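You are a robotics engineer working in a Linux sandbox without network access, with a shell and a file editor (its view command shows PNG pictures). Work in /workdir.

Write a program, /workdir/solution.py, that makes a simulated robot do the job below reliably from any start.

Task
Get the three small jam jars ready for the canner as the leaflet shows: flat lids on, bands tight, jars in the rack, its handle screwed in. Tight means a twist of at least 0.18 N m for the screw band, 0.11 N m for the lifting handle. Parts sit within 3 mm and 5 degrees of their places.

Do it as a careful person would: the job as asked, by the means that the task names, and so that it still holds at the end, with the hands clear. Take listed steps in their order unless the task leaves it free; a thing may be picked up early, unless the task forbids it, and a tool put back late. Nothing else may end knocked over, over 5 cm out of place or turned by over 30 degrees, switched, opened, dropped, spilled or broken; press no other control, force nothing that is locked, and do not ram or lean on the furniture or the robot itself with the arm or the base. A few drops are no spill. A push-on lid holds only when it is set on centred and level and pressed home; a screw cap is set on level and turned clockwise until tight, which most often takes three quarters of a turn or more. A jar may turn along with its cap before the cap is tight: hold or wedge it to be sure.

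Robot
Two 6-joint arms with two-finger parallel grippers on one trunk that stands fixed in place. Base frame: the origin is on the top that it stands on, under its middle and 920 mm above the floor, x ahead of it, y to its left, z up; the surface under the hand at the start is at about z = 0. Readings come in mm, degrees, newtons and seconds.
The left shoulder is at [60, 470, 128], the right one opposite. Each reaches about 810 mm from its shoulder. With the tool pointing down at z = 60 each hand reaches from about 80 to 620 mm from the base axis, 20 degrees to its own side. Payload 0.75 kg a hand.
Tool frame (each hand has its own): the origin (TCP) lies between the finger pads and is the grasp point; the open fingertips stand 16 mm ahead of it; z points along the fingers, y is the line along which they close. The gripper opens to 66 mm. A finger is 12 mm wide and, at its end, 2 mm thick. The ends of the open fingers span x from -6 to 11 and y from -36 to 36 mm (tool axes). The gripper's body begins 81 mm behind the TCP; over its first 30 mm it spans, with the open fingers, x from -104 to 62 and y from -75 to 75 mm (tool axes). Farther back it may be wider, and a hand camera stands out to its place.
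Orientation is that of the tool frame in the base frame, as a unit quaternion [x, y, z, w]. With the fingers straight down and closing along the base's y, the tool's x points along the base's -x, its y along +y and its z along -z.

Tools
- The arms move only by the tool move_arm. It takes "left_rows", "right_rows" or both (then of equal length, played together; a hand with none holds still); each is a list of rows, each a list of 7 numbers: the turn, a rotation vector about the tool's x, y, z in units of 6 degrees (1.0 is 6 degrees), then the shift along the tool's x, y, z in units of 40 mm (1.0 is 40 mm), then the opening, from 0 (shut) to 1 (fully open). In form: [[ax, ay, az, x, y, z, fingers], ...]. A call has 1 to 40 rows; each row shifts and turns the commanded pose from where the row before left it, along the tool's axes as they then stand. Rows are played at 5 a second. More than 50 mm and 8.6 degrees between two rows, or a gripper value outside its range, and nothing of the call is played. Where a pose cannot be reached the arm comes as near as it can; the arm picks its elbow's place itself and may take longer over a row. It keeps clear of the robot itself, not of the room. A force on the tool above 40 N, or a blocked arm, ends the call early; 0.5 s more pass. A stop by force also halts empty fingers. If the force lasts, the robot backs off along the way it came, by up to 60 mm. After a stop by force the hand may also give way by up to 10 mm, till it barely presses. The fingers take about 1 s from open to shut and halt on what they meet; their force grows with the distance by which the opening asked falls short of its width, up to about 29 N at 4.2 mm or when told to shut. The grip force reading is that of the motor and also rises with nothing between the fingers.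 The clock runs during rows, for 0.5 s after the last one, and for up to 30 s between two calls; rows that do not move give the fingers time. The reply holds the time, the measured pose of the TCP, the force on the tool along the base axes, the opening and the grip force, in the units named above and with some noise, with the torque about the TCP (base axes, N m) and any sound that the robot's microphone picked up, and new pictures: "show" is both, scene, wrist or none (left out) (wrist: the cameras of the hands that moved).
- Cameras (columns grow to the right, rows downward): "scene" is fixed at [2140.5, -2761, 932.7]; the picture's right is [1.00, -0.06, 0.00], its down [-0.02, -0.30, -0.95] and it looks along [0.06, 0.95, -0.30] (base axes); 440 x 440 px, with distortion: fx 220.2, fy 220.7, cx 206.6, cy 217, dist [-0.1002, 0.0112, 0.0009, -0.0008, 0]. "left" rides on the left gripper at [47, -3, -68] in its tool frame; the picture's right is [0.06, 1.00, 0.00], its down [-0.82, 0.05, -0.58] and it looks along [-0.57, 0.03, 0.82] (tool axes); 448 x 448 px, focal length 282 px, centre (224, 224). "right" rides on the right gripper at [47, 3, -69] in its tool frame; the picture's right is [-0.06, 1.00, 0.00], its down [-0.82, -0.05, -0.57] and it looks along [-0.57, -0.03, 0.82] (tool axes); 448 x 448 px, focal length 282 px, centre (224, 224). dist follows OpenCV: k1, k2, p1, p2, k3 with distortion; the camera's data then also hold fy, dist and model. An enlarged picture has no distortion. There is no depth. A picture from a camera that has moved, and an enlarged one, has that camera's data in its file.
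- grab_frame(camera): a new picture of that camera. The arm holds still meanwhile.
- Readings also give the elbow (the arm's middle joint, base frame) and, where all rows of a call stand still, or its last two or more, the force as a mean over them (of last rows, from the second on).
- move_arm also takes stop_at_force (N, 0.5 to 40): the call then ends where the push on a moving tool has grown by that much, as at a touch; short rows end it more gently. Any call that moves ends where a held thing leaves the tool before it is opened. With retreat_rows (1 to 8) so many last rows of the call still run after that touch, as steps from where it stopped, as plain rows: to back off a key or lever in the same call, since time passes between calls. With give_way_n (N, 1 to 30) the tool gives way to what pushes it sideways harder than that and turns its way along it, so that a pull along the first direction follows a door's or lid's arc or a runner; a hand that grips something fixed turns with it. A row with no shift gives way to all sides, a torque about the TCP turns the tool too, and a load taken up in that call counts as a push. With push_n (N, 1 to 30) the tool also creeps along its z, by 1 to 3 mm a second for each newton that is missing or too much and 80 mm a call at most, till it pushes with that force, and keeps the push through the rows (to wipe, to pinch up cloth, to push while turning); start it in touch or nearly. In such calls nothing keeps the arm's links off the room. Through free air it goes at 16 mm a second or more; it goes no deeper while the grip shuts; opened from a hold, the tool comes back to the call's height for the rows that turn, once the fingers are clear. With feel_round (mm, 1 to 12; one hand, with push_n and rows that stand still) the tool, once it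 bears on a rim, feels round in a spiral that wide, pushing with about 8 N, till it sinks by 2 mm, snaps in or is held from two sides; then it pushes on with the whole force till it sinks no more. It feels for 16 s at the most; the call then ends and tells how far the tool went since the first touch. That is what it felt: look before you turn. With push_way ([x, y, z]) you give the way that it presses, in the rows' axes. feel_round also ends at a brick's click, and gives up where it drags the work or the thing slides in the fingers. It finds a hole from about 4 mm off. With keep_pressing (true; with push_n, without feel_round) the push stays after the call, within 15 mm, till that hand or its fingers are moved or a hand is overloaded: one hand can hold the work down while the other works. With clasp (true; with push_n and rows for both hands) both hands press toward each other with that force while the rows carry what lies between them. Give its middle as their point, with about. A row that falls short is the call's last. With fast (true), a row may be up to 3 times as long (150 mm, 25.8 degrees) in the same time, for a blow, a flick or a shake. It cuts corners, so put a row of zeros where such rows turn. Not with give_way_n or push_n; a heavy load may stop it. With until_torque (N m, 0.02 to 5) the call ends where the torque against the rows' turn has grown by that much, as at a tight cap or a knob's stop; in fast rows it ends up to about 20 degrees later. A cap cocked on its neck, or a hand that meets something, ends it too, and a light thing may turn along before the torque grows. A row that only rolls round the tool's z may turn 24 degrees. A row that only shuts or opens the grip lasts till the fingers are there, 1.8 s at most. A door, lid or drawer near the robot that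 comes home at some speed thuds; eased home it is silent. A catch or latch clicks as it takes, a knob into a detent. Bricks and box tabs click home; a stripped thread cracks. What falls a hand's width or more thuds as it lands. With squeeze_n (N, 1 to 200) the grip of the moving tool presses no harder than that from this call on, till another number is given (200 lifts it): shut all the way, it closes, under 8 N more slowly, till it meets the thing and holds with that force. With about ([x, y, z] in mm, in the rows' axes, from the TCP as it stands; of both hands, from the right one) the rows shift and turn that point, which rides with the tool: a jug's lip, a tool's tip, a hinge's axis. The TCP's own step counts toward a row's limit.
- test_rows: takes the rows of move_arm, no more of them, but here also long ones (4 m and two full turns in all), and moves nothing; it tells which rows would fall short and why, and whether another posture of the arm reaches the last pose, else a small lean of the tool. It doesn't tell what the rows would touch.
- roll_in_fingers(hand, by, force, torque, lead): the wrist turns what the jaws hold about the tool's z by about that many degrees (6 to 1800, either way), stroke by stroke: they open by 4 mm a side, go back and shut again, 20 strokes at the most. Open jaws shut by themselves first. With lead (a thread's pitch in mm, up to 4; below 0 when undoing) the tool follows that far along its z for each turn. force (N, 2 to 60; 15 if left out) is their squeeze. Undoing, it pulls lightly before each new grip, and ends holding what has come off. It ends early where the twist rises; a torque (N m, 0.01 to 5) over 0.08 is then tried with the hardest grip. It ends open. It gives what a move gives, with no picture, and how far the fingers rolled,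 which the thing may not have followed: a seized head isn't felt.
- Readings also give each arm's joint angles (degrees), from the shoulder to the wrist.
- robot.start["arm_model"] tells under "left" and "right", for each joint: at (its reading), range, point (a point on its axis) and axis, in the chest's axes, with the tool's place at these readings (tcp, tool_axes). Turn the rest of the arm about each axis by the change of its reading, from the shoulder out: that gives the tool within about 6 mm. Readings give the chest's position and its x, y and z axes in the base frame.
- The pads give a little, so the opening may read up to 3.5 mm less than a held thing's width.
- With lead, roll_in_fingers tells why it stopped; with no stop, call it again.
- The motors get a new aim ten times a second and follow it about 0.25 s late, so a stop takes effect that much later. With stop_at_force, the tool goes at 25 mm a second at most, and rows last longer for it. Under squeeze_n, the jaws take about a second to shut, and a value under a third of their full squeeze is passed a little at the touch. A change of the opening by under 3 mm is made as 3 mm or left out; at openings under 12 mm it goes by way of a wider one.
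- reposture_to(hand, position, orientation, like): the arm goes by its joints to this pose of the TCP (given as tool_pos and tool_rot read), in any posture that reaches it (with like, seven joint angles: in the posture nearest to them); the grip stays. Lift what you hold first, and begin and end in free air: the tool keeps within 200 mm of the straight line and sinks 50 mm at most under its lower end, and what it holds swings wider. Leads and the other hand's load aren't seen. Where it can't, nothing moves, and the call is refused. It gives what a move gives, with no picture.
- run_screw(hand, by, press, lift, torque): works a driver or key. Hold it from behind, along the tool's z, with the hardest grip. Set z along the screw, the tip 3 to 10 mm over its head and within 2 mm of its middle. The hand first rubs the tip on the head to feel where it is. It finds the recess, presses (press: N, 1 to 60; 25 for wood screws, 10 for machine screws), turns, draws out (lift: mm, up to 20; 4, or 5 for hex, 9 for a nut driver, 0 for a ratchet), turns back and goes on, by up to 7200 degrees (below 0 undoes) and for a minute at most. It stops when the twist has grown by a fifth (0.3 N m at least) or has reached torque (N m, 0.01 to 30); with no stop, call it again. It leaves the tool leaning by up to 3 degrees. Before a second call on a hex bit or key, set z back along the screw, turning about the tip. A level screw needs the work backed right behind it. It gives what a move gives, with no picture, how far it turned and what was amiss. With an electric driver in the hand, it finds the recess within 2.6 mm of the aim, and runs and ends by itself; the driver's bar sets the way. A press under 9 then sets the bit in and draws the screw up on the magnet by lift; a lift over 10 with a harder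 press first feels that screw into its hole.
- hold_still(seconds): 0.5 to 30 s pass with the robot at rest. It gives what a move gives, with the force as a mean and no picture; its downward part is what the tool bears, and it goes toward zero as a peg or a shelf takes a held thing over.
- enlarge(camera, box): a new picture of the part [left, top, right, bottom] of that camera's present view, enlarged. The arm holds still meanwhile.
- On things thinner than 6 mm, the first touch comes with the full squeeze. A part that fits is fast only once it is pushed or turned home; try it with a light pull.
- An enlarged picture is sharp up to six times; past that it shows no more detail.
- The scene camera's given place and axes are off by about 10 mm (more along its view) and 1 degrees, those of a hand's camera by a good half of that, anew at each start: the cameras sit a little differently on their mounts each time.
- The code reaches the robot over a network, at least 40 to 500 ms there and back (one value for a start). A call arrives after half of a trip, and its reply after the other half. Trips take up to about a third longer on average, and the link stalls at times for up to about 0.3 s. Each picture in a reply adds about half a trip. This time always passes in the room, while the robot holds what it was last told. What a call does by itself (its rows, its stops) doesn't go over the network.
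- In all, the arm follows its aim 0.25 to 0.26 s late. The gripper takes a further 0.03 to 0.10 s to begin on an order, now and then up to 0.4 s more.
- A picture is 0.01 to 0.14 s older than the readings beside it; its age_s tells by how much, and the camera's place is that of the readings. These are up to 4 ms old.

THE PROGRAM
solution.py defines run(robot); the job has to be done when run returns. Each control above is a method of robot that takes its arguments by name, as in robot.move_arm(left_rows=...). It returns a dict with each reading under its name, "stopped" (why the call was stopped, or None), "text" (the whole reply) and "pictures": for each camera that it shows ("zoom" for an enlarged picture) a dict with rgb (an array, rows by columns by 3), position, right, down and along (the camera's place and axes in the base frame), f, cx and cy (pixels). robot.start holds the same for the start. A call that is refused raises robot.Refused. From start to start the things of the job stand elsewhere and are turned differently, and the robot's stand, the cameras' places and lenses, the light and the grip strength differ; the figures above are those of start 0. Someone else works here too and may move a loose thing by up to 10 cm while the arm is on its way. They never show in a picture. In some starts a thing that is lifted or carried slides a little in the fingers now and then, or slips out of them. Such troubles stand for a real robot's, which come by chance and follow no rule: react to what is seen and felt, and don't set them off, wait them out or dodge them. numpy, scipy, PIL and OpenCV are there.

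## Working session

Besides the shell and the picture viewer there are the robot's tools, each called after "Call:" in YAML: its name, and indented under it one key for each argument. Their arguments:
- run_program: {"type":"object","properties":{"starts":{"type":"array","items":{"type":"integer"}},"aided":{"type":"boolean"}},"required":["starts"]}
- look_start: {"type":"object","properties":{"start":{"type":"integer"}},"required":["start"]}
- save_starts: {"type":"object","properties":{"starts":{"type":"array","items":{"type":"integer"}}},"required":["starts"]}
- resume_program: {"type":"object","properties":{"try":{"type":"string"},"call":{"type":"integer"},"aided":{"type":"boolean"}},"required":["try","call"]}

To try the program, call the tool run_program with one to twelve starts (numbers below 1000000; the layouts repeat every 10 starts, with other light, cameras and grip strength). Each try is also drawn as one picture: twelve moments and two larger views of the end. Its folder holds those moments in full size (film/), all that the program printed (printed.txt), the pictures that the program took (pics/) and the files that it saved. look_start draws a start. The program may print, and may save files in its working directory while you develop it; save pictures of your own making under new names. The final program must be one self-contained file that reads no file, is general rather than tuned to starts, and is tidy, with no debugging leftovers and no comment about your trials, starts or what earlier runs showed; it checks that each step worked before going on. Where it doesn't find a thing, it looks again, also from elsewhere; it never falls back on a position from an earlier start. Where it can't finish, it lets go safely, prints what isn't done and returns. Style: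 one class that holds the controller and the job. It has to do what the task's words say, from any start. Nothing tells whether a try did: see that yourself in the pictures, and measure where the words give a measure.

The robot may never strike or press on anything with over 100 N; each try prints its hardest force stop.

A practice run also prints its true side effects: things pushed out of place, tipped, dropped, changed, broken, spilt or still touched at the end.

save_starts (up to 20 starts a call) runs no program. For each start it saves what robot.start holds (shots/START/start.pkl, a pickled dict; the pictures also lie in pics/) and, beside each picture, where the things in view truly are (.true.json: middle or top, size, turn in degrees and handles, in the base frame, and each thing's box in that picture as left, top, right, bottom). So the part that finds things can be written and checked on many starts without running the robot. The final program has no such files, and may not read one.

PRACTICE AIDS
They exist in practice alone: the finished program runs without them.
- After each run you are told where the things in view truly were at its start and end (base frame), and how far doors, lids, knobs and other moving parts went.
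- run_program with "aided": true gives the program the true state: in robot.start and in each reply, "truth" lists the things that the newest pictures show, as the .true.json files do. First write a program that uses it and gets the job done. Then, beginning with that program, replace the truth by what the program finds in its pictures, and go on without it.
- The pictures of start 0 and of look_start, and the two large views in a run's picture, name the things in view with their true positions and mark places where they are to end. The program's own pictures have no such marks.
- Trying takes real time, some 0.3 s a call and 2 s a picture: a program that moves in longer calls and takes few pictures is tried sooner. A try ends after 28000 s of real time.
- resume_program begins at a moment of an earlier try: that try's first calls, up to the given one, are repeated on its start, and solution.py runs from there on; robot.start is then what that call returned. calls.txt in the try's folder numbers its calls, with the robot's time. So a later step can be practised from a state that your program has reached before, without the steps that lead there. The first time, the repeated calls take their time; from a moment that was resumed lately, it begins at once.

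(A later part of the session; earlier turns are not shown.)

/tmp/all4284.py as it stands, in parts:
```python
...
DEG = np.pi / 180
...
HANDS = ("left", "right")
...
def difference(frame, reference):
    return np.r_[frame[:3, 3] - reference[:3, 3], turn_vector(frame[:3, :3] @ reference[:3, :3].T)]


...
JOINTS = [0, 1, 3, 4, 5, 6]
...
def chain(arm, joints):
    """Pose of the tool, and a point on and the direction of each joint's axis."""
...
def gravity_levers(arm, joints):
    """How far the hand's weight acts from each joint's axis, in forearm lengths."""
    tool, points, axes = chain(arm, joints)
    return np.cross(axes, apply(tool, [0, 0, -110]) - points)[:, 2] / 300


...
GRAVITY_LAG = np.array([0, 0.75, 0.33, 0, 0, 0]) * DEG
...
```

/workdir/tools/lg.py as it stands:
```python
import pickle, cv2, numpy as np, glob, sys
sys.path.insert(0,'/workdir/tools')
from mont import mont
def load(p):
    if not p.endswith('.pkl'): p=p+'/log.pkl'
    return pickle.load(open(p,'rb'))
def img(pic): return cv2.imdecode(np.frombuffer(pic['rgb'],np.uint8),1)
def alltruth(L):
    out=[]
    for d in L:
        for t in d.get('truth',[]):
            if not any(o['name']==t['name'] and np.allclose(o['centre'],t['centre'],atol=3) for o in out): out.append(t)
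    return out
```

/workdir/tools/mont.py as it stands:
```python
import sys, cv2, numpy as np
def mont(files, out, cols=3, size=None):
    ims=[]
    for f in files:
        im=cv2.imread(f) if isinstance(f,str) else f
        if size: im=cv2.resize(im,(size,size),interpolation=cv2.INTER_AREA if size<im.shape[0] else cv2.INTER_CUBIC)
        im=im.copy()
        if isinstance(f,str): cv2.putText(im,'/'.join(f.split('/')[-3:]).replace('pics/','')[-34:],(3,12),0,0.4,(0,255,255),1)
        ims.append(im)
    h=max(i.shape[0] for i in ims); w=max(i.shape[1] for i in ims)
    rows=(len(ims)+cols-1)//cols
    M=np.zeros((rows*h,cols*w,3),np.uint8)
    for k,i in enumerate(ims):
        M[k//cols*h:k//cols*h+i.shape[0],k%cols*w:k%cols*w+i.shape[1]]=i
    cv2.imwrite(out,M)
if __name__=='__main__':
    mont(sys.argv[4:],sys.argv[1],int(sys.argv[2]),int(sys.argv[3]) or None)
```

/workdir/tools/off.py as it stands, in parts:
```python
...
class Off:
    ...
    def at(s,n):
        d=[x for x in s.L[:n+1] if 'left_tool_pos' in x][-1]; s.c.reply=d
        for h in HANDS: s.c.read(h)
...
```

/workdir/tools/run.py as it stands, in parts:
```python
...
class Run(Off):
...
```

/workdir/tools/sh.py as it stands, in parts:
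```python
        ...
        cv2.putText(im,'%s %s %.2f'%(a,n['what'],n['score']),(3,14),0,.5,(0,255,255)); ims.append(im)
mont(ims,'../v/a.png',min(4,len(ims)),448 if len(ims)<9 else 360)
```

```bash
cd /workdir && cat src/e_fit.py src/f_find.py; cat ex/full.py ex/dev.py tools/run.py tools/an.py build.sh
```

```text
# ---------------------------------------------------------------- fitting parts to pictures

# Edges as (x, y, z, radius, weight, side): a circle that is seen all round (side 0), only on
# the camera's side (1) or only on the far side (-1). Walls as (radius, low, high, weight).
# The middle is the height of what is seen best, the size a radius that takes in the edges.
SHAPES = {
    "jar": SimpleNamespace(
        edges=[(0, 0, JAM_LEVEL, 21.4, 1.5, 0), (0, 0, 0.8, 27.6, 0.7, 1), (0, 0, 73.5, 24.2, 0.4, -1)],
        walls=[(28, 4, 54, 1)], middle=50, size=50),
    "lid": SimpleNamespace(edges=[(0, 0, 3.8, 24.6, 1, 0), (0, 0, 4, 9.4, 1, 0)], walls=[], middle=3, size=25),
    "band": SimpleNamespace(
        edges=[(0, 0, 15, 19.9, 1.5, 0), (0, 0, 15, 26.9, 0.6, 0), (0, 0, 13.8, 28.4, 0.8, 0),
               (0, 0, 0, 28.4, 0.6, 1)], walls=[(28.4, 2, 12, 1)], middle=12, size=30),
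    "handle": SimpleNamespace(
        edges=[(0, 0, 129, 10.8, 1.5, 0)], walls=[(5, 35, 95, 1.5), (15.5, 106, 122, 0.4)], middle=90, size=60),
    "rack": SimpleNamespace(
        edges=[(0, 0, 7.6, 84.7, 0.7, 0), (0, 0, BOSS_TOP, 9, 1, 0)]
        + [(*spot[:2], CUP_RIM, radius, 1, 0) for spot in CUP_SPOTS for radius in (32, 34)]
        + [(*spot[:2], RACK_FLOOR, 29, 0.7, -1) for spot in CUP_SPOTS]
        + [(*(-58 / 48 * spot[:2]), 7.6, 9.1, 1, 0) for spot in CUP_SPOTS], walls=[], middle=20, size=88),
}
SHAPES["closed jar"] = SHAPES["band"]
NOTHING = np.zeros((0, 8))


def outline(kind, frame, eye):
    """Points on a part's visible edges, with the edges' directions and weights."""
    eye = apply(inverse(frame), eye)
    points, tangents, weights = [], [], []
    for x, y, z, radius, weight, side in SHAPES[kind].edges:
        angles = np.linspace(0, 2 * np.pi, int(np.clip(2.4 * radius, 30, 90)), endpoint=False)
        outward = np.c_[np.cos(angles), np.sin(angles), 0 * angles]
        rim = [x, y, z] + radius * outward
        near = np.sum((eye - rim) * outward, 1) >= 0
        seen = (near if side > 0 or eye[2] < z + 15 else ~near if side < 0 else near | True)
        points.append(rim[seen])
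        tangents.append(np.cross(UP, outward[seen]))
        weights.append(np.full(seen.sum(), weight))
    for radius, low, high, weight in SHAPES[kind].walls:
        if np.hypot(*eye[:2]) < 1.3 * radius:
            continue
        for side in (-1, 1):
            angle = azimuth_of(eye) + side * np.arccos(radius / np.hypot(*eye[:2]))
            edge = radius * level(angle) + np.arange(low, high, 2.5)[:, None] * UP
            edge = edge[~hidden(solids_of(kind, np.eye(4))[1:], edge, eye) | (radius > 10)]
            points.append(edge)
            tangents.append(np.tile(UP, (len(edge), 1)))
            weights.append(np.full(len(edge), weight))
    return apply(frame, np.vstack(points)), np.vstack(tangents) @ frame[:3, :3].T, np.concatenate(weights)


def prepare(view):
    """Adds the log tones and the mask of the pixels that the hand's own fingers leave free."""
    view.tones = np.log(view.rgb.astype(np.float32) + 25)
    view.free = np.ones(view.rgb.shape[:2], np.uint8)
    for side in (-1, 1):
        corners = [[x, side * (view.opening / 2 + y), z]
                   for z, width, thickness in ((17, 7, 4), (-40, 19, 31))
                   for x in (-width, width) for y in (-1, thickness)]
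        pixels = np.clip(project(view, apply(view.tool, corners)), -2e4, 2e4)
        cv2.fillConvexPoly(view.free, cv2.convexHull(pixels.astype(np.int32)), 0)
    return view


def edge_profiles(view, kind, frame, reach, screens):
    """For each outline point, how strong an edge lies at each distance across it (in steps of
    about a pixel), and how far a nudge of the part moves the point that way."""
    eye = view.camera[:3, 3]
    points, tangents, weights = outline(kind, frame, eye)
    pixels = project(view, points)
    along = project(view, points + 0.01 * tangents) - pixels
    along /= np.linalg.norm(along, axis=1)[:, None] + 1e-12
    across = along[:, ::-1] * [1, -1]
    shown = cv2.remap(view.free, pixels[None].astype(np.float32), None, cv2.INTER_NEAREST)[0] > 0
    shown &= (points - eye) @ view.camera[:3, 2] > 20
    if len(screens) and shown.any():
        shown[shown] = ~hidden(screens, points[shown], eye)
    if shown.sum() < 12:
        return None
    points, pixels, along, across = points[shown], pixels[shown], along[shown], across[shown]
    slope = np.stack([np.sum((project(view, points + 0.01 * axis) - pixels) * across, 1) / 0.01
                      for axis in np.eye(3)], 1)
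    per_mm = np.median(np.linalg.norm(slope, axis=1))
    step = max(0.5, reach * per_mm / 30)
    tones = cv2.GaussianBlur(view.tones, (0, 0), max(0.6, 0.7 * step))
    spots = pixels[:, None] + step * np.arange(-31, 32)[:, None] * across[:, None]
    strip = sum(cv2.remap(tones, (spots + k * max(1, 0.5 * per_mm) * along[:, None]).astype(np.float32),
                          None, cv2.INTER_LINEAR, borderMode=cv2.BORDER_REPLICATE) for k in range(-2, 3)) / 5
    change = np.linalg.norm(strip[:, 2:] - strip[:, :-2], axis=2) / min(step, 1)
    ridge = np.maximum(change - 0.8 * cv2.blur(change, (9, 1)), 0)
    return SimpleNamespace(strength=ridge / (ridge + 0.06), points=points, slope=slope / step,
                           weights=weights[shown], share=weights[shown].sum() / weights.sum())


def edge_value(edges, steps, blur):
    """Mean edge strength under the outline after each of these steps, less their unlikeliness."""
    table = cv2.GaussianBlur(edges.strength, (0, 1), blur, sigmaY=1e-3)
    table[:, [0, -1]] = table.mean()
    spots = np.clip(np.rint(steps @ edges.slope.T + 30), 0, 60).astype(int)
    return table[np.arange(len(table)), spots] @ edges.weights - 0.003 * np.sum((steps + edges.state) ** 2, 1)


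def climb(edges, step):
    """Draws the outline on to the edges near it. Returns the value reached and the step."""
    for width in (3, 2.5, 2, 2, 1.5, 1.5, 1.2, 1.2, 1.2, 1.2):
        miss = np.arange(-30, 31) - (edges.slope @ step)[:, None]
        near = edges.strength ** 2 * np.exp(-0.5 * (miss / width) ** 2)
        gain = 150 * edges.weights / (near.sum(1) + 0.05 * width) / width ** 2
        step = step + np.linalg.solve(edges.slope.T * (gain * near.sum(1)) @ edges.slope + np.eye(6),
                                      1.3 * edges.slope.T @ (gain * np.sum(near * miss, 1)) - step - edges.state)
    return edge_value(edges, step[None], 0.6)[0], step


def fit_part(views, kind, guess, shift_spread, turn_spread, screens=NOTHING, axes=np.eye(3), pivot=None):
    """Fits a part's edges to the views, where the screens do not hide them. The spreads say how
    far it may be from the guess, along and about the axes. Returns its frame and a score."""
    spread = np.zeros((6, 6))
    spread[:3, :3], spread[3:, 3:] = axes * shift_spread, axes * turn_spread
    middle = pose(np.eye(3), (SHAPES[kind].middle if pivot is None else pivot) * UP)
    state, frame = np.zeros(6), guess
    reach = 2.2 * max(shift_spread) + 25 * max(turn_spread) + 2
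    draws = np.random.default_rng(0).normal(size=(1500, 6))
    for stage, reach in enumerate([reach, max(reach / 3, 2.5), 2.0, 1.5]):
        profiles = [p for p in (edge_profiles(view, kind, frame, reach, screens) for view in views) if p]
        if not profiles:
            return guess, 0.0
        strength, points, slope, weights = (np.concatenate([getattr(p, name) for p in profiles])
                                            for name in ("strength", "points", "slope", "weights"))
        slope = np.c_[slope, np.cross(points - (frame @ middle)[:3, 3], slope)] @ spread
        edges = SimpleNamespace(strength=strength, slope=slope, weights=weights / weights.sum(), state=state)
        starts = np.zeros((1, 6))
        if stage < 2:
            scatter = np.linalg.inv(np.eye(6) + slope.T @ slope / len(slope) / 8 ** 2)
            starts = np.vstack([starts, draws @ np.linalg.cholesky(scatter).T])
            starts = starts[np.argsort(-edge_value(edges, starts, 1.5))[:4]]
        score, step = max((climb(edges, start) for start in starts), key=lambda result: result[0])
        state = state + step
        frame = nudged(guess @ middle, spread @ state) @ inverse(middle)
    return frame, score * min(1, 4 * max(p.share for p in profiles))


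def closer_fit(views, kind, guess, screens):
    """The best fit near the guess. A jar or a band stands level unless a tilt fits clearly better."""
    if kind == "rack":
        return fit_part(views, kind, guess, [3, 3, 1], [0.003, 0.003, 0.05], screens)
    if angle_between(guess[:3, 2], UP) > 50 * DEG:
        return fit_part(views, kind, guess, [3, 3, 3], [0.1, 0.1, 0], screens, guess[:3, :3])
    middle = apply(guess, SHAPES[kind].middle * UP)
    upright = swung(guess, middle, turn_between(guess[:3, 2], UP))
    fits = [fit_part(views, kind, upright, [3, 3, 2.5], [0.003, 0.003, 0], screens)]
    leans = [swung(upright, middle, 13 * DEG * level(k * 72 * DEG)) for k in range(5 * (kind != "handle"))]
    for start in [guess] + leans:
        frame, score = fit_part(views, kind, start, [3, 3, 2.5], [0.1, 0.1, 0], screens)
        fits.append((frame, score - 0.03))
    return max(fits, key=lambda fit: fit[1])


# ---------------------------------------------------------------- finding parts

CELL = 1.5
GRID = WORK_AREA[0] - 30, tuple(int(count) for count in (np.ptp(WORK_AREA, axis=0) + 60) / CELL)


def colours(view):
    """How jam-coloured, how red and how smooth each pixel is, from 0 to 1."""
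    red, green, blue = cv2.split(cv2.GaussianBlur(np.log(view.rgb.astype(np.float32) + 6), (0, 0), 1))
    purple, warm = (tone - np.median(tone[view.free > 0]) for tone in (red + blue - 2 * green, red - green))
    grey = view.tones.mean(2)
    grain = np.abs(cv2.GaussianBlur(grey, (0, 0), 0.8) - cv2.GaussianBlur(grey, (0, 0), 2.5))
    grain = cv2.medianBlur(np.clip(grain * 2000, 0, 255).astype(np.uint8), 9).astype(np.float32)
    bright = red - np.median(red[view.free > 0])
    return np.clip(cv2.merge([purple / 0.25 - 0.3, np.minimum(warm / 0.3 - 1, bright / 0.3 + 1.5),
                              1 - grain / float(np.percentile(grain[view.free > 0], 70) + 1)]), 0, 1)


def sight_weight(view, height):
    """How well a view shows each cell of a level plane."""
    (corner, size), eye = GRID, view.camera[:3, 3]
    x, y = (np.float32(corner[k] - eye[k]) + CELL * np.arange(size[k], dtype=np.float32) for k in (0, 1))
    drop = float(max(eye[2] - height, 1))
    steepness = drop ** 2 / (drop ** 2 + x ** 2 + y[:, None] ** 2)
    return steepness ** 2 * from_above(view, view.free, height, *GRID, CELL)


def colour_map(views, channel, height, power):
    """For each cell, how well the views agree on one of the colours there at that height."""
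    total, seen = 0.0, 0.1 ** power
    for view in views:
        if not hasattr(view, "colours"):
            view.colours = colours(view)
        weight = sight_weight(view, height) ** (power / 2)
        total = total + weight * from_above(view, view.colours[..., channel], height, *GRID, CELL)
        seen = seen + weight
    return total / seen


def ring_map(views, radii, height):
    """For each cell, how well the views agree on circles round it at that height."""
    across, seen = np.zeros((2, *GRID[1][::-1]), np.float32), 0.0
    for view in views:
        weight = sight_weight(view, height)
        flat = cv2.GaussianBlur(from_above(view, view.tones, height, *GRID, CELL), (0, 0), 0.7)
        dx, dy = (cv2.Sobel(flat, -1, *order) / 8 for order in ((1, 0), (0, 1)))
        xx, yy, xy = (cv2.transform(a * b, np.ones((1, 3))) for a, b in ((dx, dx), (dy, dy), (dx, dy)))
        across += np.array([xx - yy, 2 * xy]) * cv2.erode(weight, np.ones((5, 5))) / (xx + yy + 0.02 ** 2)
        seen = seen + weight
    span = int(max(radii) / CELL) + 3
    y, x = CELL * np.mgrid[-span:span + 1, -span:span + 1]
    rings = [np.exp(-0.5 * ((np.hypot(x, y) - radius) / 1.1) ** 2) for radius in radii]
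    rings = sum(ring / ring.sum() for ring in rings) / len(rings)
    total = sum(cv2.filter2D(field, -1, rings * wave(2 * np.arctan2(y, x)))
                for field, wave in zip(across, (np.cos, np.sin)))
    return total / (cv2.filter2D(seen, -1, rings) + 0.15)


def cell_of(point):
    return tuple(int(round(value)) for value in (np.asarray(point[:2]) - GRID[0]) / CELL)


def peaks(score, floor, count, spacing, taken=NOTHING):
    """Where the map's summits lie that are above the floor and not on a solid, best first."""
    score, found = score.copy(), []
    for solid in taken:
        cv2.circle(score, cell_of(solid), int((solid[6] + 18) / CELL), 0, -1)
    while score.max() > floor and len(found) < count:
        row, column = np.unravel_index(score.argmax(), score.shape)
        found.append(np.r_[GRID[0] + CELL * np.array([column, row]), 0])
        cv2.circle(score, cell_of(found[-1]), int(spacing / CELL), 0, -1)
    return found


def best_views(views, point, count=5):
    """The views that show a point best."""
    def worth(view):
        sight = point - view.camera[:3, 3]
        spots = project(view, point + 20 * np.array([level(angle) for angle in np.arange(6) * np.pi / 3]))
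        free = cv2.remap(view.free, spots[None].astype(np.float32), None, cv2.INTER_NEAREST).mean()
        return free * (sight @ view.camera[:3, 2] > 0) * -sight[2] / (sight @ sight)
    return sorted(views, key=worth, reverse=True)[:count]


def find_boards(views, taken):
    """The two boards, as the large smooth patches on the speckled top: frames and half sizes."""
    smooth = (colour_map(views, 2, BOARD_TOP / 2, 4) > 0.7).astype(np.uint8)
    for solid in taken:
        cv2.circle(smooth, cell_of(solid), int((solid[6] + 12) / CELL), 0, -1)
    smooth = cv2.morphologyEx(cv2.morphologyEx(smooth, cv2.MORPH_OPEN, np.ones((3, 3))), cv2.MORPH_CLOSE, np.ones((11, 11)))
    boards = []
    for contour in cv2.findContours(smooth, cv2.RETR_EXTERNAL, cv2.CHAIN_APPROX_SIMPLE)[0]:
        middle, size, angle = cv2.minAreaRect(contour)
        middle = GRID[0] + CELL * np.array(middle)
        if min(size) * CELL > 110 and np.all((WORK_AREA[0] + 90 < middle) & (middle < WORK_AREA[1] - 90)):
            boards.append((pose(turn(angle * DEG * UP), [*middle, 0]), np.array(size) * CELL / 2 + 6))
    return boards


def lying(kind, middle, azimuth):
    """The frame of a part on its side, with the middle of its axis at that point."""
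    rotation = turn(azimuth * UP) @ turn([0, np.pi / 2, 0])
    return pose(rotation, middle - rotation[:, 2] * sum(BULK[kind][-1][2::2]) / 2)


def find_rack(views, taken, yaw):
    """The rack's frame, turned as near to the given yaw as its three cups allow, and its score."""
    fits = []
    for spot in peaks(ring_map(views, (84.7,), 7.6), 0.05, 3, 60, taken):
        near = best_views(views, spot, 4)
        fits += [fit_part(near, "rack", pose(turn((yaw + step * DEG) * UP), spot), [2, 2, 0.5], [0, 0, 0.12])
                 for step in (-45, -15, 15, 45)]
    return max(fits, key=lambda fit: fit[1], default=(None, 0))


def guesses(views, kind, boards, taken):
    """Frames in which a loose part of this kind may be, a list for each likely spot."""
    def upright(spot, height):
        return pose(np.eye(3), [*spot[:2], height])

    def on_side(spot, radius):
        return [lying(kind, spot + (ground_height(boards, spot) + radius) * UP, angle * DEG)
                for angle in range(0, 360, 30)]

    if kind == "handle":
        standing, fallen = (cv2.GaussianBlur(colour_map(views, 1, height, 1), (0, 0), 5) for height in (128, 20))
        return [[upright(spot, BOARD_TOP)] for spot in peaks(standing, 0.15, 2, 50, taken)]
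    if kind == "jar":
        jam = cv2.GaussianBlur(colour_map(views, 0, 30, 1), (0, 0), 9)
        mouths = np.max([ring_map(views, (21.4, 24.5), JAM_LEVEL + rise) for rise in (1, 6, 11)], 0)
        mouths = peaks(mouths, 0.25, 6, 40, taken)
        return [[upright(mouth, ground_height(boards, spot)) for mouth in mouths if np.linalg.norm(mouth - spot) < 30]
                or on_side(spot, 28) for spot in peaks(jam, 0.3, 5, 55, taken)]
    radii, top, feet = ((9.4, 24.6), 3.8, (0, BOARD_TOP, POST_TOP)) if kind == "lid" else ((19.9, 28), 14.5, (0, 5, 10))
    maps = np.array([ring_map(views, radii, top + foot) for foot in feet])
    return [[upright(spot, feet[maps[(slice(None), *cell_of(spot)[::-1])].argmax()])]
            for spot in peaks(maps.max(0), 0.2, 8, 35, taken)]


def find_loose(views, boards, taken):
    """All that looks like a loose part, as (score, kind, frame), best first and one at a spot."""
    fits = []
    for kind in ("jar", "lid", "band", "handle"):
        for frames in guesses(views, kind, boards, taken):
            near = best_views(views, apply(frames[0], SHAPES[kind].middle * UP))
            tilt = {"jar": 0.15, "band": 0.15}.get(kind, 0.03)
            frame, score = max((fit_part(near, kind, frame, [3, 3, 2], [tilt, tilt, 0], axes=frame[:3, :3])
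                                for frame in frames), key=lambda fit: fit[1])
            if np.all((WORK_AREA[0] + 12 < frame[:2, 3]) & (frame[:2, 3] < WORK_AREA[1] - 10)):
                fits.append((score, kind, frame))
    return sorted(fits, key=lambda fit: -fit[0])


class Dev(Canner):
    notes=[]; out=[]
    def view_of(s,h,p):
        v=Canner.view_of(s,h,p); v.n=len(s.robot.log)-1; return v
    def note(s,what,part,frame,score,views,extra=None):
        R=s.robot
        s.notes.append(dict(what=what,n=len(R.log)-1,kind=part and part.kind,guess=part and part.frame,frame=frame,score=score,views=[(v.n,v.hand) for v in views],extra=extra,
            screens=s.screens(part) if part else None,parts=[(p.kind,p.frame,p.place) for p in s.parts],boards=s.boards))
    def recover(s):
        import traceback; s.note('setback',None,None,0,[],traceback.format_exc()); s.nrec=getattr(s,'nrec',0)+1
        print('  at call',len(s.robot.log)-1,[l.split()[-1] for l in traceback.format_exc().split('\n') if l.startswith('  File')][1:])
        if s.nrec>MAXREC: raise SystemExit
        Canner.recover(s)
MAXREC=2
def run(robot):
    R=Logged(robot); c=Dev(R); R.owner=c
    try: c.work()
    except SystemExit: pass
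    finally: R.save(); pickle.dump(c.notes,open('notes.pkl','wb'))


# ======== dev harness
import pickle, time
np.set_printoptions(precision=2,suppress=True,linewidth=170)
class Logged:
    def __init__(s,robot):
        s.r=robot; s.start=robot.start; s.Refused=robot.Refused; s.log=[]; s.owner=None; s.tag=None; s.truth=[]
        s.rec('start',{},robot.start)
    def rec(s,name,args,r):
        d={k:v for k,v in r.items() if k!='pictures'}
        d['pics']={k:{a:(b if a!='rgb' else cv2.imencode('.png',np.ascontiguousarray(b[...,::-1]))[1].tobytes()) for a,b in v.items()} for k,v in r.get('pictures',{}).items() if k!='scene'}
        d.update(call=name,args=args,n=len(s.log),tag=s.tag)
        if s.owner is not None and hasattr(s.owner,'arms'):
            d['before']={h:a.command.copy() for h,a in s.owner.arms.items() if hasattr(a,'command')}; d['errors']={h:a.errors.copy() for h,a in s.owner.arms.items()}
        if r.get('truth'): s.truth=r['truth']
        s.log.append(d)
    def __getattr__(s,name):
        def f(**a):
            r=getattr(s.r,name)(**a); s.rec(name,a,r)

            return r
        return f
    def save(s): pickle.dump(s.log,open('log.pkl','wb'))
    def things(s,name):
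        out=[]
        for d in s.log:
            ts=[t for t in d.get('truth',[]) if t['name']==name]
            out=ts+[o for o in out if all(np.linalg.norm(np.subtract(o['centre'],t['centre']))>25 for t in ts)]
        return out
def harness(robot,body,cls=None):
    R=Logged(robot); c=(cls or Canner)(R); R.owner=c
    try: body(c,R)
    finally: R.save()
def resume(robot,path,n,body):
    L=pickle.load(open('/workdir/runs/'+path+'/log.pkl','rb')); st=dict(L[0])
    st['pictures']={k:dict(p,rgb=cv2.imdecode(np.frombuffer(p['rgb'],np.uint8),1)[...,::-1]) for k,p in L[0]['pics'].items()}
    now=robot.start; R=Logged(robot); R.log=L[:n+1]; R.start=st; c=Canner(R); R.owner=c
    c.reply=now if 'left_tool_pos' in now else [d for d in R.log if 'left_tool_pos' in d][-1]
    for h,a in c.arms.items():
        a.errors=L[n+1]['errors'][h]; a.command=L[n+1]['before'][h]; c.read(h)
        rows=[d['args'][h+'_rows'] for d in R.log if h+'_rows' in d['args']]; a.opening=rows[-1][-1][-1]
    try: body(c,R)
    finally: R.save()
from off import *
KIND={'small jam jar':'jar','flat lid':'lid','screw band':'band','lifting handle':'handle','canning rack':'rack'}
HC={'closed jar':7.5,'jar':38,'lid':2.2,'band':7.5,'handle':64.5,'rack':16.6}
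class Run(Off):
    def __init__(s,name):
        s.path=glob.glob('/workdir/runs/'+name+'*')[0] if not os.path.exists('/workdir/runs/'+name) else '/workdir/runs/'+name
        Off.__init__(s,s.path); s.N=pickle.load(open(s.path+'/notes.pkl','rb')); s.G=np.eye(4)
        st=[n for n in s.N if n['what']=='stock']
        A=[];B=[]
        if st and any('truth' in d for d in s.L):
            T=alltruth(s.L[:st[0]['n']+1])
            for k,F,_ in st[0]['parts']:
                if k in('lid','rack','handle','band') and tilt_of(F)<5*DEG:
                    p=apply(F,HC[k]*UP); t=min(T,key=lambda t:np.linalg.norm(t['centre']-p)+1e3*(KIND.get(t['name'])!=k))
                    if np.linalg.norm(t['centre']-p)<20: A.append(p[:2]); B.append(t['centre'][:2])
            A,B=np.array(A),np.array(B); a,b=A-A.mean(0),B-B.mean(0); th=np.arctan2((a[:,0]*b[:,1]-a[:,1]*b[:,0]).sum(),(a*b).sum()); R=turn(th*UP)
            s.G=pose(R,np.r_[B.mean(0),0]-R@np.r_[A.mean(0),0])
    def truth(s,n,kind,F):
        p=apply(s.G@F,HC[kind]*UP)
        for d in s.L[n:max(n-4,0):-1]:
            c=[t for t in d.get('truth',[]) if KIND.get(t['name'])==kind.replace('closed jar','band')]
            if c:
                t=min(c,key=lambda t:np.linalg.norm(t['centre']-p)); return t,p-t['centre']
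        return None,None
    def vs(s,note): return [s.view(n,h) for n,h in note['views']]
    def line(s,i):
        n=s.N[i]; k=n['kind']; F=n['frame']; t=''
        if F is not None and k and n['what'] not in('stroke',):
            tr,d=s.truth(n['n'],k,F); t='%s t%.1f'%(F[:3,3].round(1),tilt_of(F)/DEG)
            if tr is not None and n['what']!='down': t+=' err%s/t%s'%(d.round(1),tr['tilt'])
            ref=n['extra'] if n['what'] in('load','down') else n['guess']
            t+=' d%s'%(F[:3,3]-ref[:3,3]).round(1)
        elif n['what']=='stroke':
            d=s.L[n['n']]; h=[h for h in HANDS if h+'_rows' in d['args']][0]; t='%s F%s M%s'%(F[:3,3].round(1),np.round(d[h+'_ft_force']),d[h+'_moment'][2])
        elif n['what']=='setback': t=n['extra'].strip().split('\n')[-1]
        return ' '.join(('%d[%d] %s %s %.2f %s'%(i,n['n'],n['what'],k or '',n['score'],t)).split())
from run import *
r=Run(sys.argv[1]); lo,hi=(int(sys.argv[2]),int(sys.argv[3])) if len(sys.argv)>3 else (0,9999); tw=[]
for i,n in enumerate(r.N):
    if not lo<=n['n']<=hi or n['what']=='hover' or n['what']=='route' and n['score']>=0: continue
    if n['what']=='twist': tw.append('%.2f'%n['score']); continue
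    if tw: print('   twist',*tw); tw=[]
    print(r.line(i))
if tw: print('   twist',*tw)
#!/bin/bash
# build.sh            -> final solution ; build.sh ex/x.py -> dev build with harness
cd /workdir; cat src/*.py > solution.py
if [ -n "$1" ]; then cat ex/dev.py "$@" >> solution.py; fi
python3 -c "import ast;ast.parse(open('solution.py').read())"
```

```bash
cd /workdir/tools && cat off.py | head -60; cat > res.py <<'EOF'
from run import *
r=Run(sys.argv[1]); lo,hi=int(sys.argv[2]),int(sys.argv[3]); step=int(sys.argv[4]) if len(sys.argv)>4 else 1
L=r.L
for n in range(lo,min(hi+1,len(L)-1),step):
    d=L[n]
    if 'left_tool_pos' not in d: continue
    hs=[h for h in HANDS if h+'_rows' in d['args']]
    for h in hs:
        q=np.array(d[h+'_joint angles'])[JOINTS]; cmd=L[n+1]['before'][h]/DEG
        extra=[l for l in d['text'].split('\n') if not any(l.startswith(k) for k in ('left_','right_','time_s','chest','truth'))]
        print(n,'%.0f'%d['time_s'],h[0],len(d['args'][h+'_rows']),'q',q.round(1),'cmd-q',(cmd-q).round(1),'F',np.round(d[h+'_ft_force']),' '.join(extra)[:60])
EOF
python3 res.py 022_start4 508 527
```

```text
import sys; sys.path.insert(0,'/workdir/tools')
from lg import *
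import glob
import os
_src=''.join(open(f).read() for f in sorted(glob.glob('/workdir/src/*.py'))); _f='/tmp/all%d.py'%os.getpid(); open(_f,'w').write(_src); exec(compile(_src,_f,'exec'),globals())
np.set_printoptions(precision=2,suppress=True,linewidth=170)
def pic(p):
    q=dict(p); q['rgb']=img(p)[...,::-1]; return q
class Off:
        s.L=L=load(path); st=dict(L[0]); st['pictures']={k:pic(p) for k,p in L[0]['pics'].items()}
        s.c=Canner(SimpleNamespace(start=st,Refused=Exception))
        e=[d['errors'] for d in L if 'errors' in d]
        if e:
            for h in HANDS: s.c.arms[h].errors=e[-1][h]
    def at(s,n):
        d=[x for x in s.L[:n+1] if 'left_tool_pos' in x][-1]; s.c.reply=d
        for h in HANDS: s.c.read(h)
    def view(s,n,h=None):
        d=s.L[n]; s.at(n)
        if 'zoom' in d['pics']: v=s.c.view_of(d['args']['camera'],pic(d['pics']['zoom']))
        else:
            h=h or list(d['pics'])[0]; v=s.c.view_of(h,pic(d['pics'][h]))
        v.n=n; return v
    def views(s,a=0,b=10**6):
        return [s.view(d['n'],h) for d in s.L if a<=d['n']<b for h in d['pics']]
def circ(c,axis,r,n=90):
    axis=unit(axis); u=unit(np.cross(axis,[.3,1,.1])); w=np.cross(axis,u); t=np.arange(n)*2*np.pi/n
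    return np.asarray(c)+r*(np.cos(t)[:,None]*u+np.sin(t)[:,None]*w)
def dots(im,v,P,col=(0,255,0),s=1):
    for p in project(v,P).reshape(-1,2):
        if np.abs(p).max()<5000: cv2.circle(im,(int(round((p[0]+.5)*s-.5)),int(round((p[1]+.5)*s-.5))),0 if s==1 else 1,col,-1)
def bgr(v,s=1): 
    im=np.ascontiguousarray(v.rgb[...,::-1]); return im if s==1 else cv2.resize(im,None,fx=s,fy=s,interpolation=cv2.INTER_CUBIC)
def show_fit(v,kind,F,s=1,txt=''):
    im=bgr(v,s); dots(im,v,outline(kind,F,v.camera[:3,3])[0],s=s); cv2.putText(im,txt,(3,14),0,.5,(0,255,255)); return im
def tilt(F): return F[:2,2]/DEG
def why(c,hand,part,lean,frame,step=30):
    held=holding(part.kind,lean*DEG); room=c.room(c.stack_of(frame,part)); a=c.arms[hand]; local=hand_points(GRASPS[part.kind].open); g=GRASPS[part.kind]
    print('why',hand,part.kind,lean,frame[:3,3],tilt(frame))
    for spin in azimuth_of(frame[2,:2])+np.arange(0,360,step)*DEG:
        tool=frame@pose(turn(spin*UP),np.zeros(3))@inverse(held); out=[]
        for T in(tool,backed(tool,g.back+25),shifted(tool,g.rise*UP)):
            q=posture_for(a,T)
            if q is None: out.append('reach'); continue
            if np.isinf(strain(a,T)): out.append('lim%s'%(q/DEG).round()); continue
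            P=arm_points(a,q,local); P[:len(local),:3]=apply(T,local[:,:3]); gp=gaps_in(room,P); k=gp.argmin()
            out.append('%.1f@%s/%s'%(gp[k],local[k,:3].round() if k<len(local) else 'arm',P[k,:3].round()) if gp[k]<0 else 'ok%.0f'%gp[k])
        print('  %.0f'%(wrap(spin)/DEG),*out)
508 1020 r 2 q [  57.1   25.6   79.6    3.5   72.7 -159.4] cmd-q [-0.8 -1.6 -0.1 -0.1  0.6 -0.4] F [ 4.  8. -1.] right joints allow a turn about the tool's z of: [330.0, -10
509 1021 r 2 q [  57.    25.9   79.8    3.7   72.5 -159.7] cmd-q [-0.7  0.5  0.1 -0.2  0.6 -0.2] F [1. 2. 3.] right joints allow a turn about the tool's z of: [330.0, -10
510 1022 r 2 q [  56.9   25.8   79.7    3.7   72.6 -159.6] cmd-q [-0.7 -1.8 -0.7 -0.3  0.7  0.2] F [-0. -1. -3.] right joints allow a turn about the tool's z of: [330.0, -10
511 1024 r 4 q [  56.9   25.6   79.6    3.6   72.8 -159. ] cmd-q [-0.7 -1.6 -0.6 -0.2  0.5 -0.4] F [-2. -3. -0.] right joints allow a turn about the tool's z of: [330.0, -10
512 1028 r 16 q [  57.2   23.7   61.     3.5   93.8 -158.5] cmd-q [-0.5  0.3 -1.  -0.2  0.6 -0.8] F [-6. -9. -6.] right joints allow a turn about the tool's z of: [330.0, -10
513 1036 l 37 q [  36.5   37.5   80.5   81.2   80.5 -113.9] cmd-q [ 0.1 -2.1 -0.2  1.3 -0.1 -0.6] F [-6.  6.  2.] left joints allow a turn about the tool's z of: [60.0, -290.
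514 1037 r 1 q [  57.2   23.9   60.6    3.5   93.9 -158.5] cmd-q [-0.5  0.1 -0.6 -0.2  0.5 -0.8] F [-2. -5. -5.] right joints allow a turn about the tool's z of: [330.0, -10
516 1038 l 1 q [  36.5   37.5   80.4   81.2   80.5 -113.9] cmd-q [ 0.1 -2.1 -0.1  1.3 -0.1 -0.6] F [-6.  5.  1.] left joints allow a turn about the tool's z of: [60.0, -290.
518 1040 l 6 q [  40.8   38.8   79.8   83.9   76.8 -114.5] cmd-q [ 0.1 -2.1 -0.3  0.8 -0.3 -0.3] F [-6.  5.  1.] left joints allow a turn about the tool's z of: [60.0, -290.
519 1041 l 3 q [  40.8   38.8   80.2   84.    76.5 -114.4] cmd-q [-0.1 -4.2  0.1  0.8 -0.  -0.2] F [ 4. -3. -2.] left joints allow a turn about the tool's z of: [60.0, -290.
520 1042 l 3 q [  40.9   38.8   80.2   84.1   76.5 -114.7] cmd-q [-0.2 -4.3 -0.6  0.7  0.4  0.1] F [ 2. -2. -3.] left joints allow a turn about the tool's z of: [60.0, -290.
521 1043 l 3 q [  40.9   38.7   80.2   84.1   76.5 -114.5] cmd-q [-0.2 -4.2 -0.7  0.8  0.4  0.1] F [ 0.  0. -4.] left joints allow a turn about the tool's z of: [60.0, -290.
522 1044 l 3 q [  40.9   38.7   80.1   84.1   76.5 -114.4] cmd-q [-0.2 -4.2 -0.6  0.8  0.5 -0.2] F [ 0.  0. -3.] left joints allow a turn about the tool's z of: [60.0, -290.
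523 1046 l 3 q [  40.8   38.6   80.1   84.1   76.6 -114.6] cmd-q [-0.3 -4.1 -0.6  0.8  0.4 -0.2] F [-1.  0. -2.] left joints allow a turn about the tool's z of: [60.0, -290.
524 1047 l 3 q [  40.8   38.6   80.    84.    76.6 -114.1] cmd-q [-0.1 -4.1 -0.6  0.6  0.2 -0.4] F [-1.  0. -2.] left joints allow a turn about the tool's z of: [60.0, -290.
525 1048 l 3 q [  40.8   38.6   80.    84.    76.6 -114.2] cmd-q [-0.1 -4.1 -0.2  1.   0.2 -0.6] F [ 0. -0. -3.] left joints allow a turn about the tool's z of: [60.0, -290.
526 1049 l 3 q [  40.8   38.5   80.    84.    76.6 -114.4] cmd-q [-0.1 -4.  -0.2  1.1  0.2 -0.6] F [ 5. -4. -2.] left joints allow a turn about the tool's z of: [60.0, -290.
527 1050 l 2 q [  40.8   38.5   80.    83.9   76.6 -114.7] cmd-q [-0.1 -2.1 -0.2  0.7  0.1 -0. ] F [-1. -1.  1.] left joints allow a turn about the tool's z of: [60.0, -290.
```

```bash
cd /workdir/tools && cat > res2.py <<'EOF'
from run import *
import matplotlib; matplotlib.use('Agg'); import matplotlib.pyplot as plt
fig,ax=plt.subplots(6,2,figsize=(14,11))
for name in sys.argv[1:]:
    L=load('/workdir/runs/'+name)
    for k,h in enumerate(HANDS):
        X=np.array([np.r_[n,L[n+1]['before'][h]/DEG-np.array(L[n][h+'_joint angles'])[JOINTS]] for n in range(3,len(L)-1) if h+'_rows' in L[n]['args']])
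        for j in range(6): ax[j,k].plot(X[:,0],X[:,1+j],'.',ms=3); ax[j,k].set_ylim(-5,5); ax[j,k].grid(True)
plt.tight_layout(); plt.savefig('../v/a.png',dpi=70)
EOF
python3 res2.py 022_start4 022_start2; python3 -c "
from lg import *
L=load('/workdir/runs/022_start4')
print(L[519]['text'])
import collections,re
C=collections.Counter()
for d in L[1:]:
    for l in d['text'].split('\n'):
        C[re.sub(r'[-\d\.]+','#',l)[:110]]+=1
for k,v in C.most_common():
    if not k.startswith(('left_','right_')): print(v,k)
"
```

```text
time_s: 1040.8
left_tool_pos: [332.7, -21.1, 138.6]
left_tool_rot: [0.667, 0.395, -0.56, 0.293]
left_ft_force: [4.3, -3.2, -2.5]
left_moment: [-0.11, 0.1, -0.15]
left_opening: 65.9
left_grip_force: 0.1
left_joint angles: [40.8, 38.8, 0.0, 80.2, 84.0, 76.5, -114.4]
left_elbow: [236.9, 317.1, 325.1]
right_tool_pos: [310.0, -59.5, 207.9]
right_tool_rot: [0.951, 0.309, -0.009, -0.032]
right_ft_force: [-3.3, -5.0, -3.6]
right_moment: [0.08, -0.04, -0.02]
right_opening: 55.7
right_grip_force: 33.5
right_joint angles: [57.2, 23.9, 0.0, 60.5, 3.5, 93.9, -158.6]
right_elbow: [154.9, -322.0, 378.0]
left joints allow a turn about the tool's z of: [60.0, -290.0]
chest position: [0.1, -0.0, 128.0]
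chest axes: [[1.0, 0.0, 0.0], [0.0, 1.0, 0.0], [0.0, 0.0, 1.0]]
569 time_s: #
569 chest position: [#, #, #]
569 chest axes: [[#, #, #], [#, #, #], [#, #, #]]
414 right joints allow a turn about the tool's z of: [#, #]
180 left joints allow a turn about the tool's z of: [#, #]
50 # times; it has an f, cx and cy of its own
48 taken
1 stopped in row # (right hand): the torque grew by the amount asked; the commanded pose is now the measured oneTraceback (most recent call last):
  File "/workdir/tools/res2.py", line 2, in <module>
    import matplotlib; matplotlib.use('Agg'); import matplotlib.pyplot as plt
    ^^^^^^^^^^^^^^^^^
ModuleNotFoundError: No module named 'matplotlib'
```

View /workdir/v/a.png

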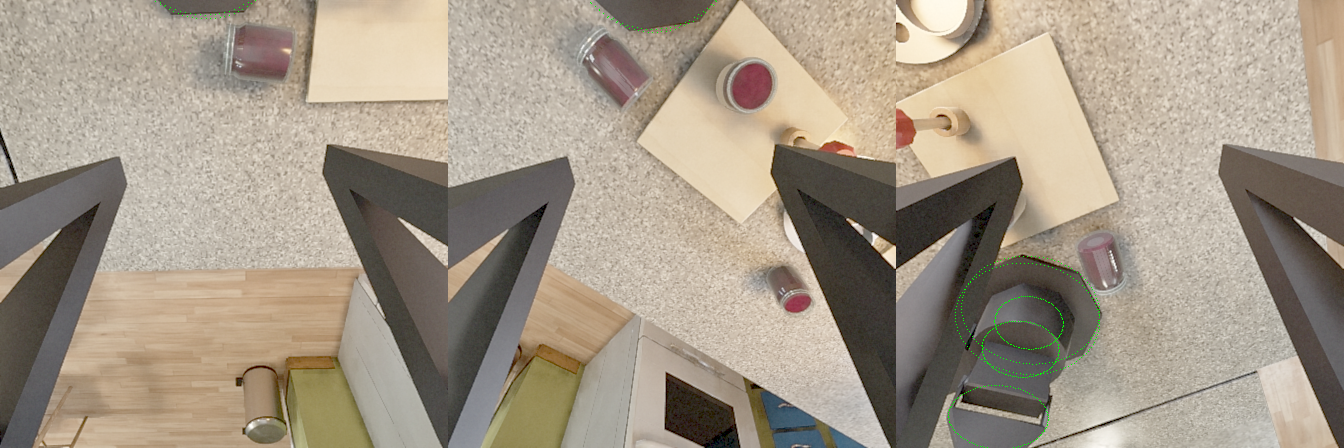

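```bash
cd /workdir/tools && cat > res2.py <<'EOF'
from run import *
for name in sys.argv[1:]:
    r=Run(name); L=r.L
    for k,h in enumerate(HANDS):
        a=r.c.arms[h]; X=[]
        for n in range(3,len(L)-1):
            if h+'_rows' in L[n]['args']:
                r.at(n); c=L[n+1]['before'][h]; q=a.joints
                X.append(np.r_[n,(c-GRAVITY_LAG*gravity_levers(a,q)-q)/DEG,difference(chain(a,c-GRAVITY_LAG*gravity_levers(a,q))[0],chain(a,q)[0])*[1,1,1,1/DEG,1/DEG,1/DEG]])
        X=np.array(X); print(name,h)
        for i in range(0,len(X),40): m=np.median(X[i:i+40],0); print('  %d'%m[0],m[1:7].round(1),m[7:].round(1))
EOF
python3 res2.py 022_start4 022_start2
```

```text
022_start4 left
  28 [ 0.  -0.2  0.1  0.  -0.   0. ] [-0.2  0.4  1.3 -0.  -0.   0.1]
  79 [-0.  -0.8  0.2  0.1 -0.1  0.2] [-0.6 -0.6  1.7 -0.5 -0.3  0.2]
  128 [ 0.  -1.   0.2  0.  -0.  -0.1] [-0.5  0.4  8.2 -1.  -0.5  0. ]
  557 [-0.1 -2.5  0.1  0.8  0.1 -0.2] [ 0.1  1.1 11.4 -1.8 -1.4  0.3]
  654 [-0.  -2.3  0.2  0.7  0.  -0.2] [-1.4  1.5 10.8 -1.8 -1.   0.1]
022_start4 right
  153 [ 0.   0.6 -0.  -0.   0.   0. ] [-0.5 -0.3 -1.9 -0.2  0.2  0. ]
  204 [-0.1  0.6  0.2  0.1 -0.1 -0.1] [-0.1 -0.4 -1.2  0.   0.2 -0.1]
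  256 [-0.1  0.6  0.2  0.1 -0.3 -0.1] [ 0.  -0.6 -2.2 -0.1  0.1 -0. ]
  305 [-0.2 -0.1  0.4  0.1 -0.2 -0.3] [ 1.3 -2.1 -0.5 -0.1  0.1  0.1]
  348 [-0.3 -0.3  0.6  0.   0.  -0.3] [ 2.  -3.2 -0.4 -0.3  0.   0. ]
  406 [ 0.3  0.4  0.6 -0.6 -0.1  1.3] [-1.2 -2.3 -6.  -1.4  0.4 -0.7]
  454 [ 0.2  1.7  0.5 -0.4 -0.   0.9] [ -1.4  -2.5 -14.6  -1.7   0.8  -0.6]
  497 [-0.4  1.   0.2 -0.3  0.4 -0. ] [ 1.7 -4.6 -8.3 -1.3  0.6 -0.3]
  556 [-0.6  0.6  0.1 -0.2  0.6 -0.4] [ 3.  -3.7 -4.8 -1.2  0.4 -0.2]
  617 [-0.6  1.2 -0.2 -0.2  0.8 -0.7] [ 4.  -4.3 -4.2 -1.4  0.6  0.2]
  647 [-0.6  0.8 -0.1 -0.2  1.1 -0.9] [ 3.2 -5.7 -5.  -1.4  0.6  0.4]
022_start2 left
  190 [ 0.   0.1  0.1  0.1 -0.1  0. ] [-0.6 -0.2 -1.1  0.   0.1 -0. ]
  240 [ 0.   0.8  0.   0.1 -0.1  0.1] [-0.1 -0.5 -4.8  0.4  0.1  0.1]
  290 [-0.   0.9 -0.   0.2 -0.3  0.1] [-0.2 -1.2 -5.2  0.3  0.1  0.1]
  339 [-0.   0.3 -0.4  0.1 -0.1  0.1] [ 0.6 -2.2 -2.  -0.2  0.1  0.2]
  486 [ 0.1  2.1 -0.4  0.6 -1.3 -0.1] [ 0.4 -4.8 -8.7  0.2  0.6  0.4]
  531 [-0.5  1.8 -1.   0.7 -0.2 -0.5] [ 2.9 -5.2 -8.2  0.2  0.6  0.2]
  573 [-0.5  2.  -1.8  0.7  0.3 -0.7] [ 4.5 -6.2 -6.  -0.2  0.7 -0.1]
  655 [-0.5  2.1 -1.7  0.6 -0.1 -0.7] [ 4.9 -6.9 -8.5  0.1  0.6  0.1]
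022_start2 right
  28 [ 0.  -0.5  0.   0.1  0.   0.1] [ 0.   0.5  0.4  0.3 -0.1 -0.1]
  77 [-0.1 -0.1 -0.4  0.2  0.2  0. ] [ 0.2  1.3  0.8  0.1  0.1 -0.2]
  127 [ 0.   0.7 -0.2  0.1 -0.   0.2] [ 0.   0.7 -2.7 -0.3  0.1 -0.1]
  351 [ 0.   0.  -0.   0.2  0.   0. ] [-0.9  0.2 -0.2 -0.   0.1 -0. ]
  395 [-0.2 -0.3 -0.1  0.3  0.5 -0.7] [ 0.  -1.3  2.7 -0.1  0.3  0.2]
  452 [-0.   0.4  0.1 -0.   0.1  0.4] [ 0.  -0.6 -2.3 -0.9  0.3 -0.2]
  608 [-0.1  0.5  0.2  0.2  0.   0. ] [ 0.4 -1.5 -4.5 -0.9  0.3 -0.2]
  648 [ 0.3  0.6  0.  -0.5  0.1  0.6] [ 1.  -0.4 -3.  -1.2  0.2 -0.3]
```

```bash
cd /workdir/tools && python3 -c "
from run import *
for name in ['022_start4','022_start2']:
    L=load('/workdir/runs/'+name)
    print([(d['n'],d['call'],d.get('time_s')) for d in L[:4]])
    for d in L:
        if d.get('stopped'):
            n=d['n']; print(name,n,d['stopped'])
            for m in (n-2,n-1,n,n+1,n+2):
              print(m,list(L[m]['args'])[:2],*[(h,(L[m+1]['before'][h]/DEG-np.array(L[m][h+'_joint angles'])[JOINTS]).round(1),np.array(L[m][h+'_joint angles'])[JOINTS]) for h in HANDS])
" | sed 's/array//g'; grep -n -i "refus" /workdir/runs/*/printed.txt | head; python3 - <<'EOF'
import sys; sys.path.insert(0,'/workdir/tools')
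from lg import *
L=load('/workdir/runs/022_start4')
print(L[1]['text'][:600])
EOF
sed -n 520,523p /workdir/runs/022_start4/calls.txt | cut -c1-400
```

```text
[(0, 'start', 0.0), (1, 'reposture_to', 1.1), (2, 'reposture_to', 2.2), (3, 'move_arm', 3.6)]
022_start4 360 stopped in row 3 (right hand): the torque grew by the amount asked; the commanded pose is now the measured one
358 ['left_rows'] ('left', ([-0. , -2.9, -0.5,  0.4, -0.1, -0.1]), ([  47.9,   36.4,   81. ,   78.3,   87.9, -115.5])) ('right', ([-0.6, -1.8,  0.6,  0.1,  0. , -1.2]), ([  68. ,   27.5,   52.1,    2.5,   99.7, -158. ]))
359 ['left_rows'] ('left', ([-0. , -2.8, -0.3,  0.6, -0.1, -0.2]), ([  47.9,   36.3,   80.8,   78.1,   87.9, -115.4])) ('right', ([-0.6, -1.9,  0.7,  0.2,  0. , -1.1]), ([  68. ,   27.6,   52. ,    2.4,   99.7, -158.1]))
360 ['right_rows', 'until_torque'] ('left', ([-0. , -2.8, -0.3,  0.6, -0.1,  0.1]), ([  47.9,   36.3,   80.8,   78.1,   87.9, -115.7])) ('right', ([ 0. , -0.1,  0. ,  0. ,  0.1,  0. ]), ([  68. ,   27.6,   52. ,    2.4,   99.7, -156.8]))
361 ['right_rows'] ('left', ([-0. , -2.8, -0.3,  0.6, -0.1, -0. ]), ([  47.9,   36.3,   80.8,   78.1,   87.9, -115.6])) ('right', ([-0.3, -1.5,  0.3,  0. , -0. ,  0.4]), ([  67.9,   27.5,   52. ,    2.5,   99.8, -156.9]))
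362 ['right_rows'] ('left', ([-0. , -2.8, -0.3,  0.6, -0.1, -0.1]), ([  47.9,   36.3,   80.8,   78.1,   87.9, -115.5])) ('right', ([-0.3, -1.5,  0.3, -0.1, -0. ,  1.4]), ([  67.9,   27.5,   52. ,    2.6,   99.8, -156.9]))
[(0, 'start', 0.0), (1, 'reposture_to', 1.0), (2, 'reposture_to', 2.5), (3, 'move_arm', 4.0)]
022_start2 417 stopped in row 4 (right hand): the torque grew by the amount asked; the commanded pose is now the measured one
415 ['left_rows'] ('left', ([ 0.2,  0. , -1.5,  0.9,  0.2,  0.1]), ([  57.2,   41.7,   73.4,   83.5,   86.2, -112.6])) ('right', ([-0.5, -2.2, -0.7,  0.3,  0.7, -0.7]), ([  72.8,   10.2,   80.3,    3.9,   91.7, -158.2]))
416 ['left_rows'] ('left', ([ 0.1,  0. , -1.4,  1. ,  0.2, -0. ]), ([  57.3,   41.7,   73.3,   83.4,   86.2, -112.5])) ('right', ([-0.5, -2.1, -0.6,  0.4,  0.7, -0.7]), ([  72.8,   10.1,   80.2,    3.8,   91.7, -158.2]))
417 ['right_rows', 'until_torque'] ('left', ([-0.1,  0. , -1.3,  1. ,  0.1, -0. ]), ([  57.5,   41.7,   73.2,   83.4,   86.3, -112.5])) ('right', ([-0. ,  0.1, -0.1, -0. ,  0. , -0. ]), ([  73.1,   10.1,   80.3,    3.6,   91.7, -155.2]))
418 ['right_rows'] ('left', ([-0.1,  0. , -1.4,  0.9,  0.1, -0.1]), ([  57.5,   41.7,   73.3,   83.5,   86.3, -112.4])) ('right', ([ 0. , -1.4, -0.4,  0.1,  0.3,  0.8]), ([  72.9,   10.1,   80.2,    3.9,   91.8, -155.4]))
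419 ['right_rows'] ('left', ([-0.1,  0. , -1.4,  0.9,  0.1, -0.2]), ([  57.5,   41.7,   73.3,   83.5,   86.3, -112.3])) ('right', ([ 0. , -1.4, -0.5,  0.1,  0.3,  1.5]), ([  72.9,   10.1,   80.3,    3.9,   91.8, -155.4]))
/workdir/runs/003_start3/printed.txt:1:<class '__main__.Robot'> ['Refused', 'start']
/workdir/runs/019_start0/printed.txt:30:    raise Refused(got["refused"])
/workdir/runs/019_start0/printed.txt:31:Refused: it found no way there; nothing moved
time_s: 1.1
left_tool_pos: [265.8, 452.3, 325.9]
left_tool_rot: [0.043, 0.996, 0.003, -0.078]
left_ft_force: [5.8, -0.7, 3.9]
left_moment: [-0.02, -0.16, -0.08]
left_opening: 65.9
left_grip_force: 0.0
left_joint angles: [4.9, -20.2, 0.0, 92.1, 0.0, 117.0, 0.0]
left_elbow: [13.1, 474.1, 430.1]
right_tool_pos: [355.9, -412.7, 291.9]
right_tool_rot: [-0.001, 1.0, 0.0, -0.005]
right_ft_force: [2.3, 0.2, 1.4]
right_moment: [0.03, 0.13, -0.01]
right_opening: 65.9
right_grip_force: 0.1
right_joint angles: [10.9, -9.6, 0.0, 88.4, 0.1, 101.8, 10.8]
right_elbow: [69.1, -468.0, 434.1]
chest position: [0.
520 1042.0 s move_arm
521 1043.1 s move_arm
522 1044.3 s move_arm
523 1045.5 s move_arm
```

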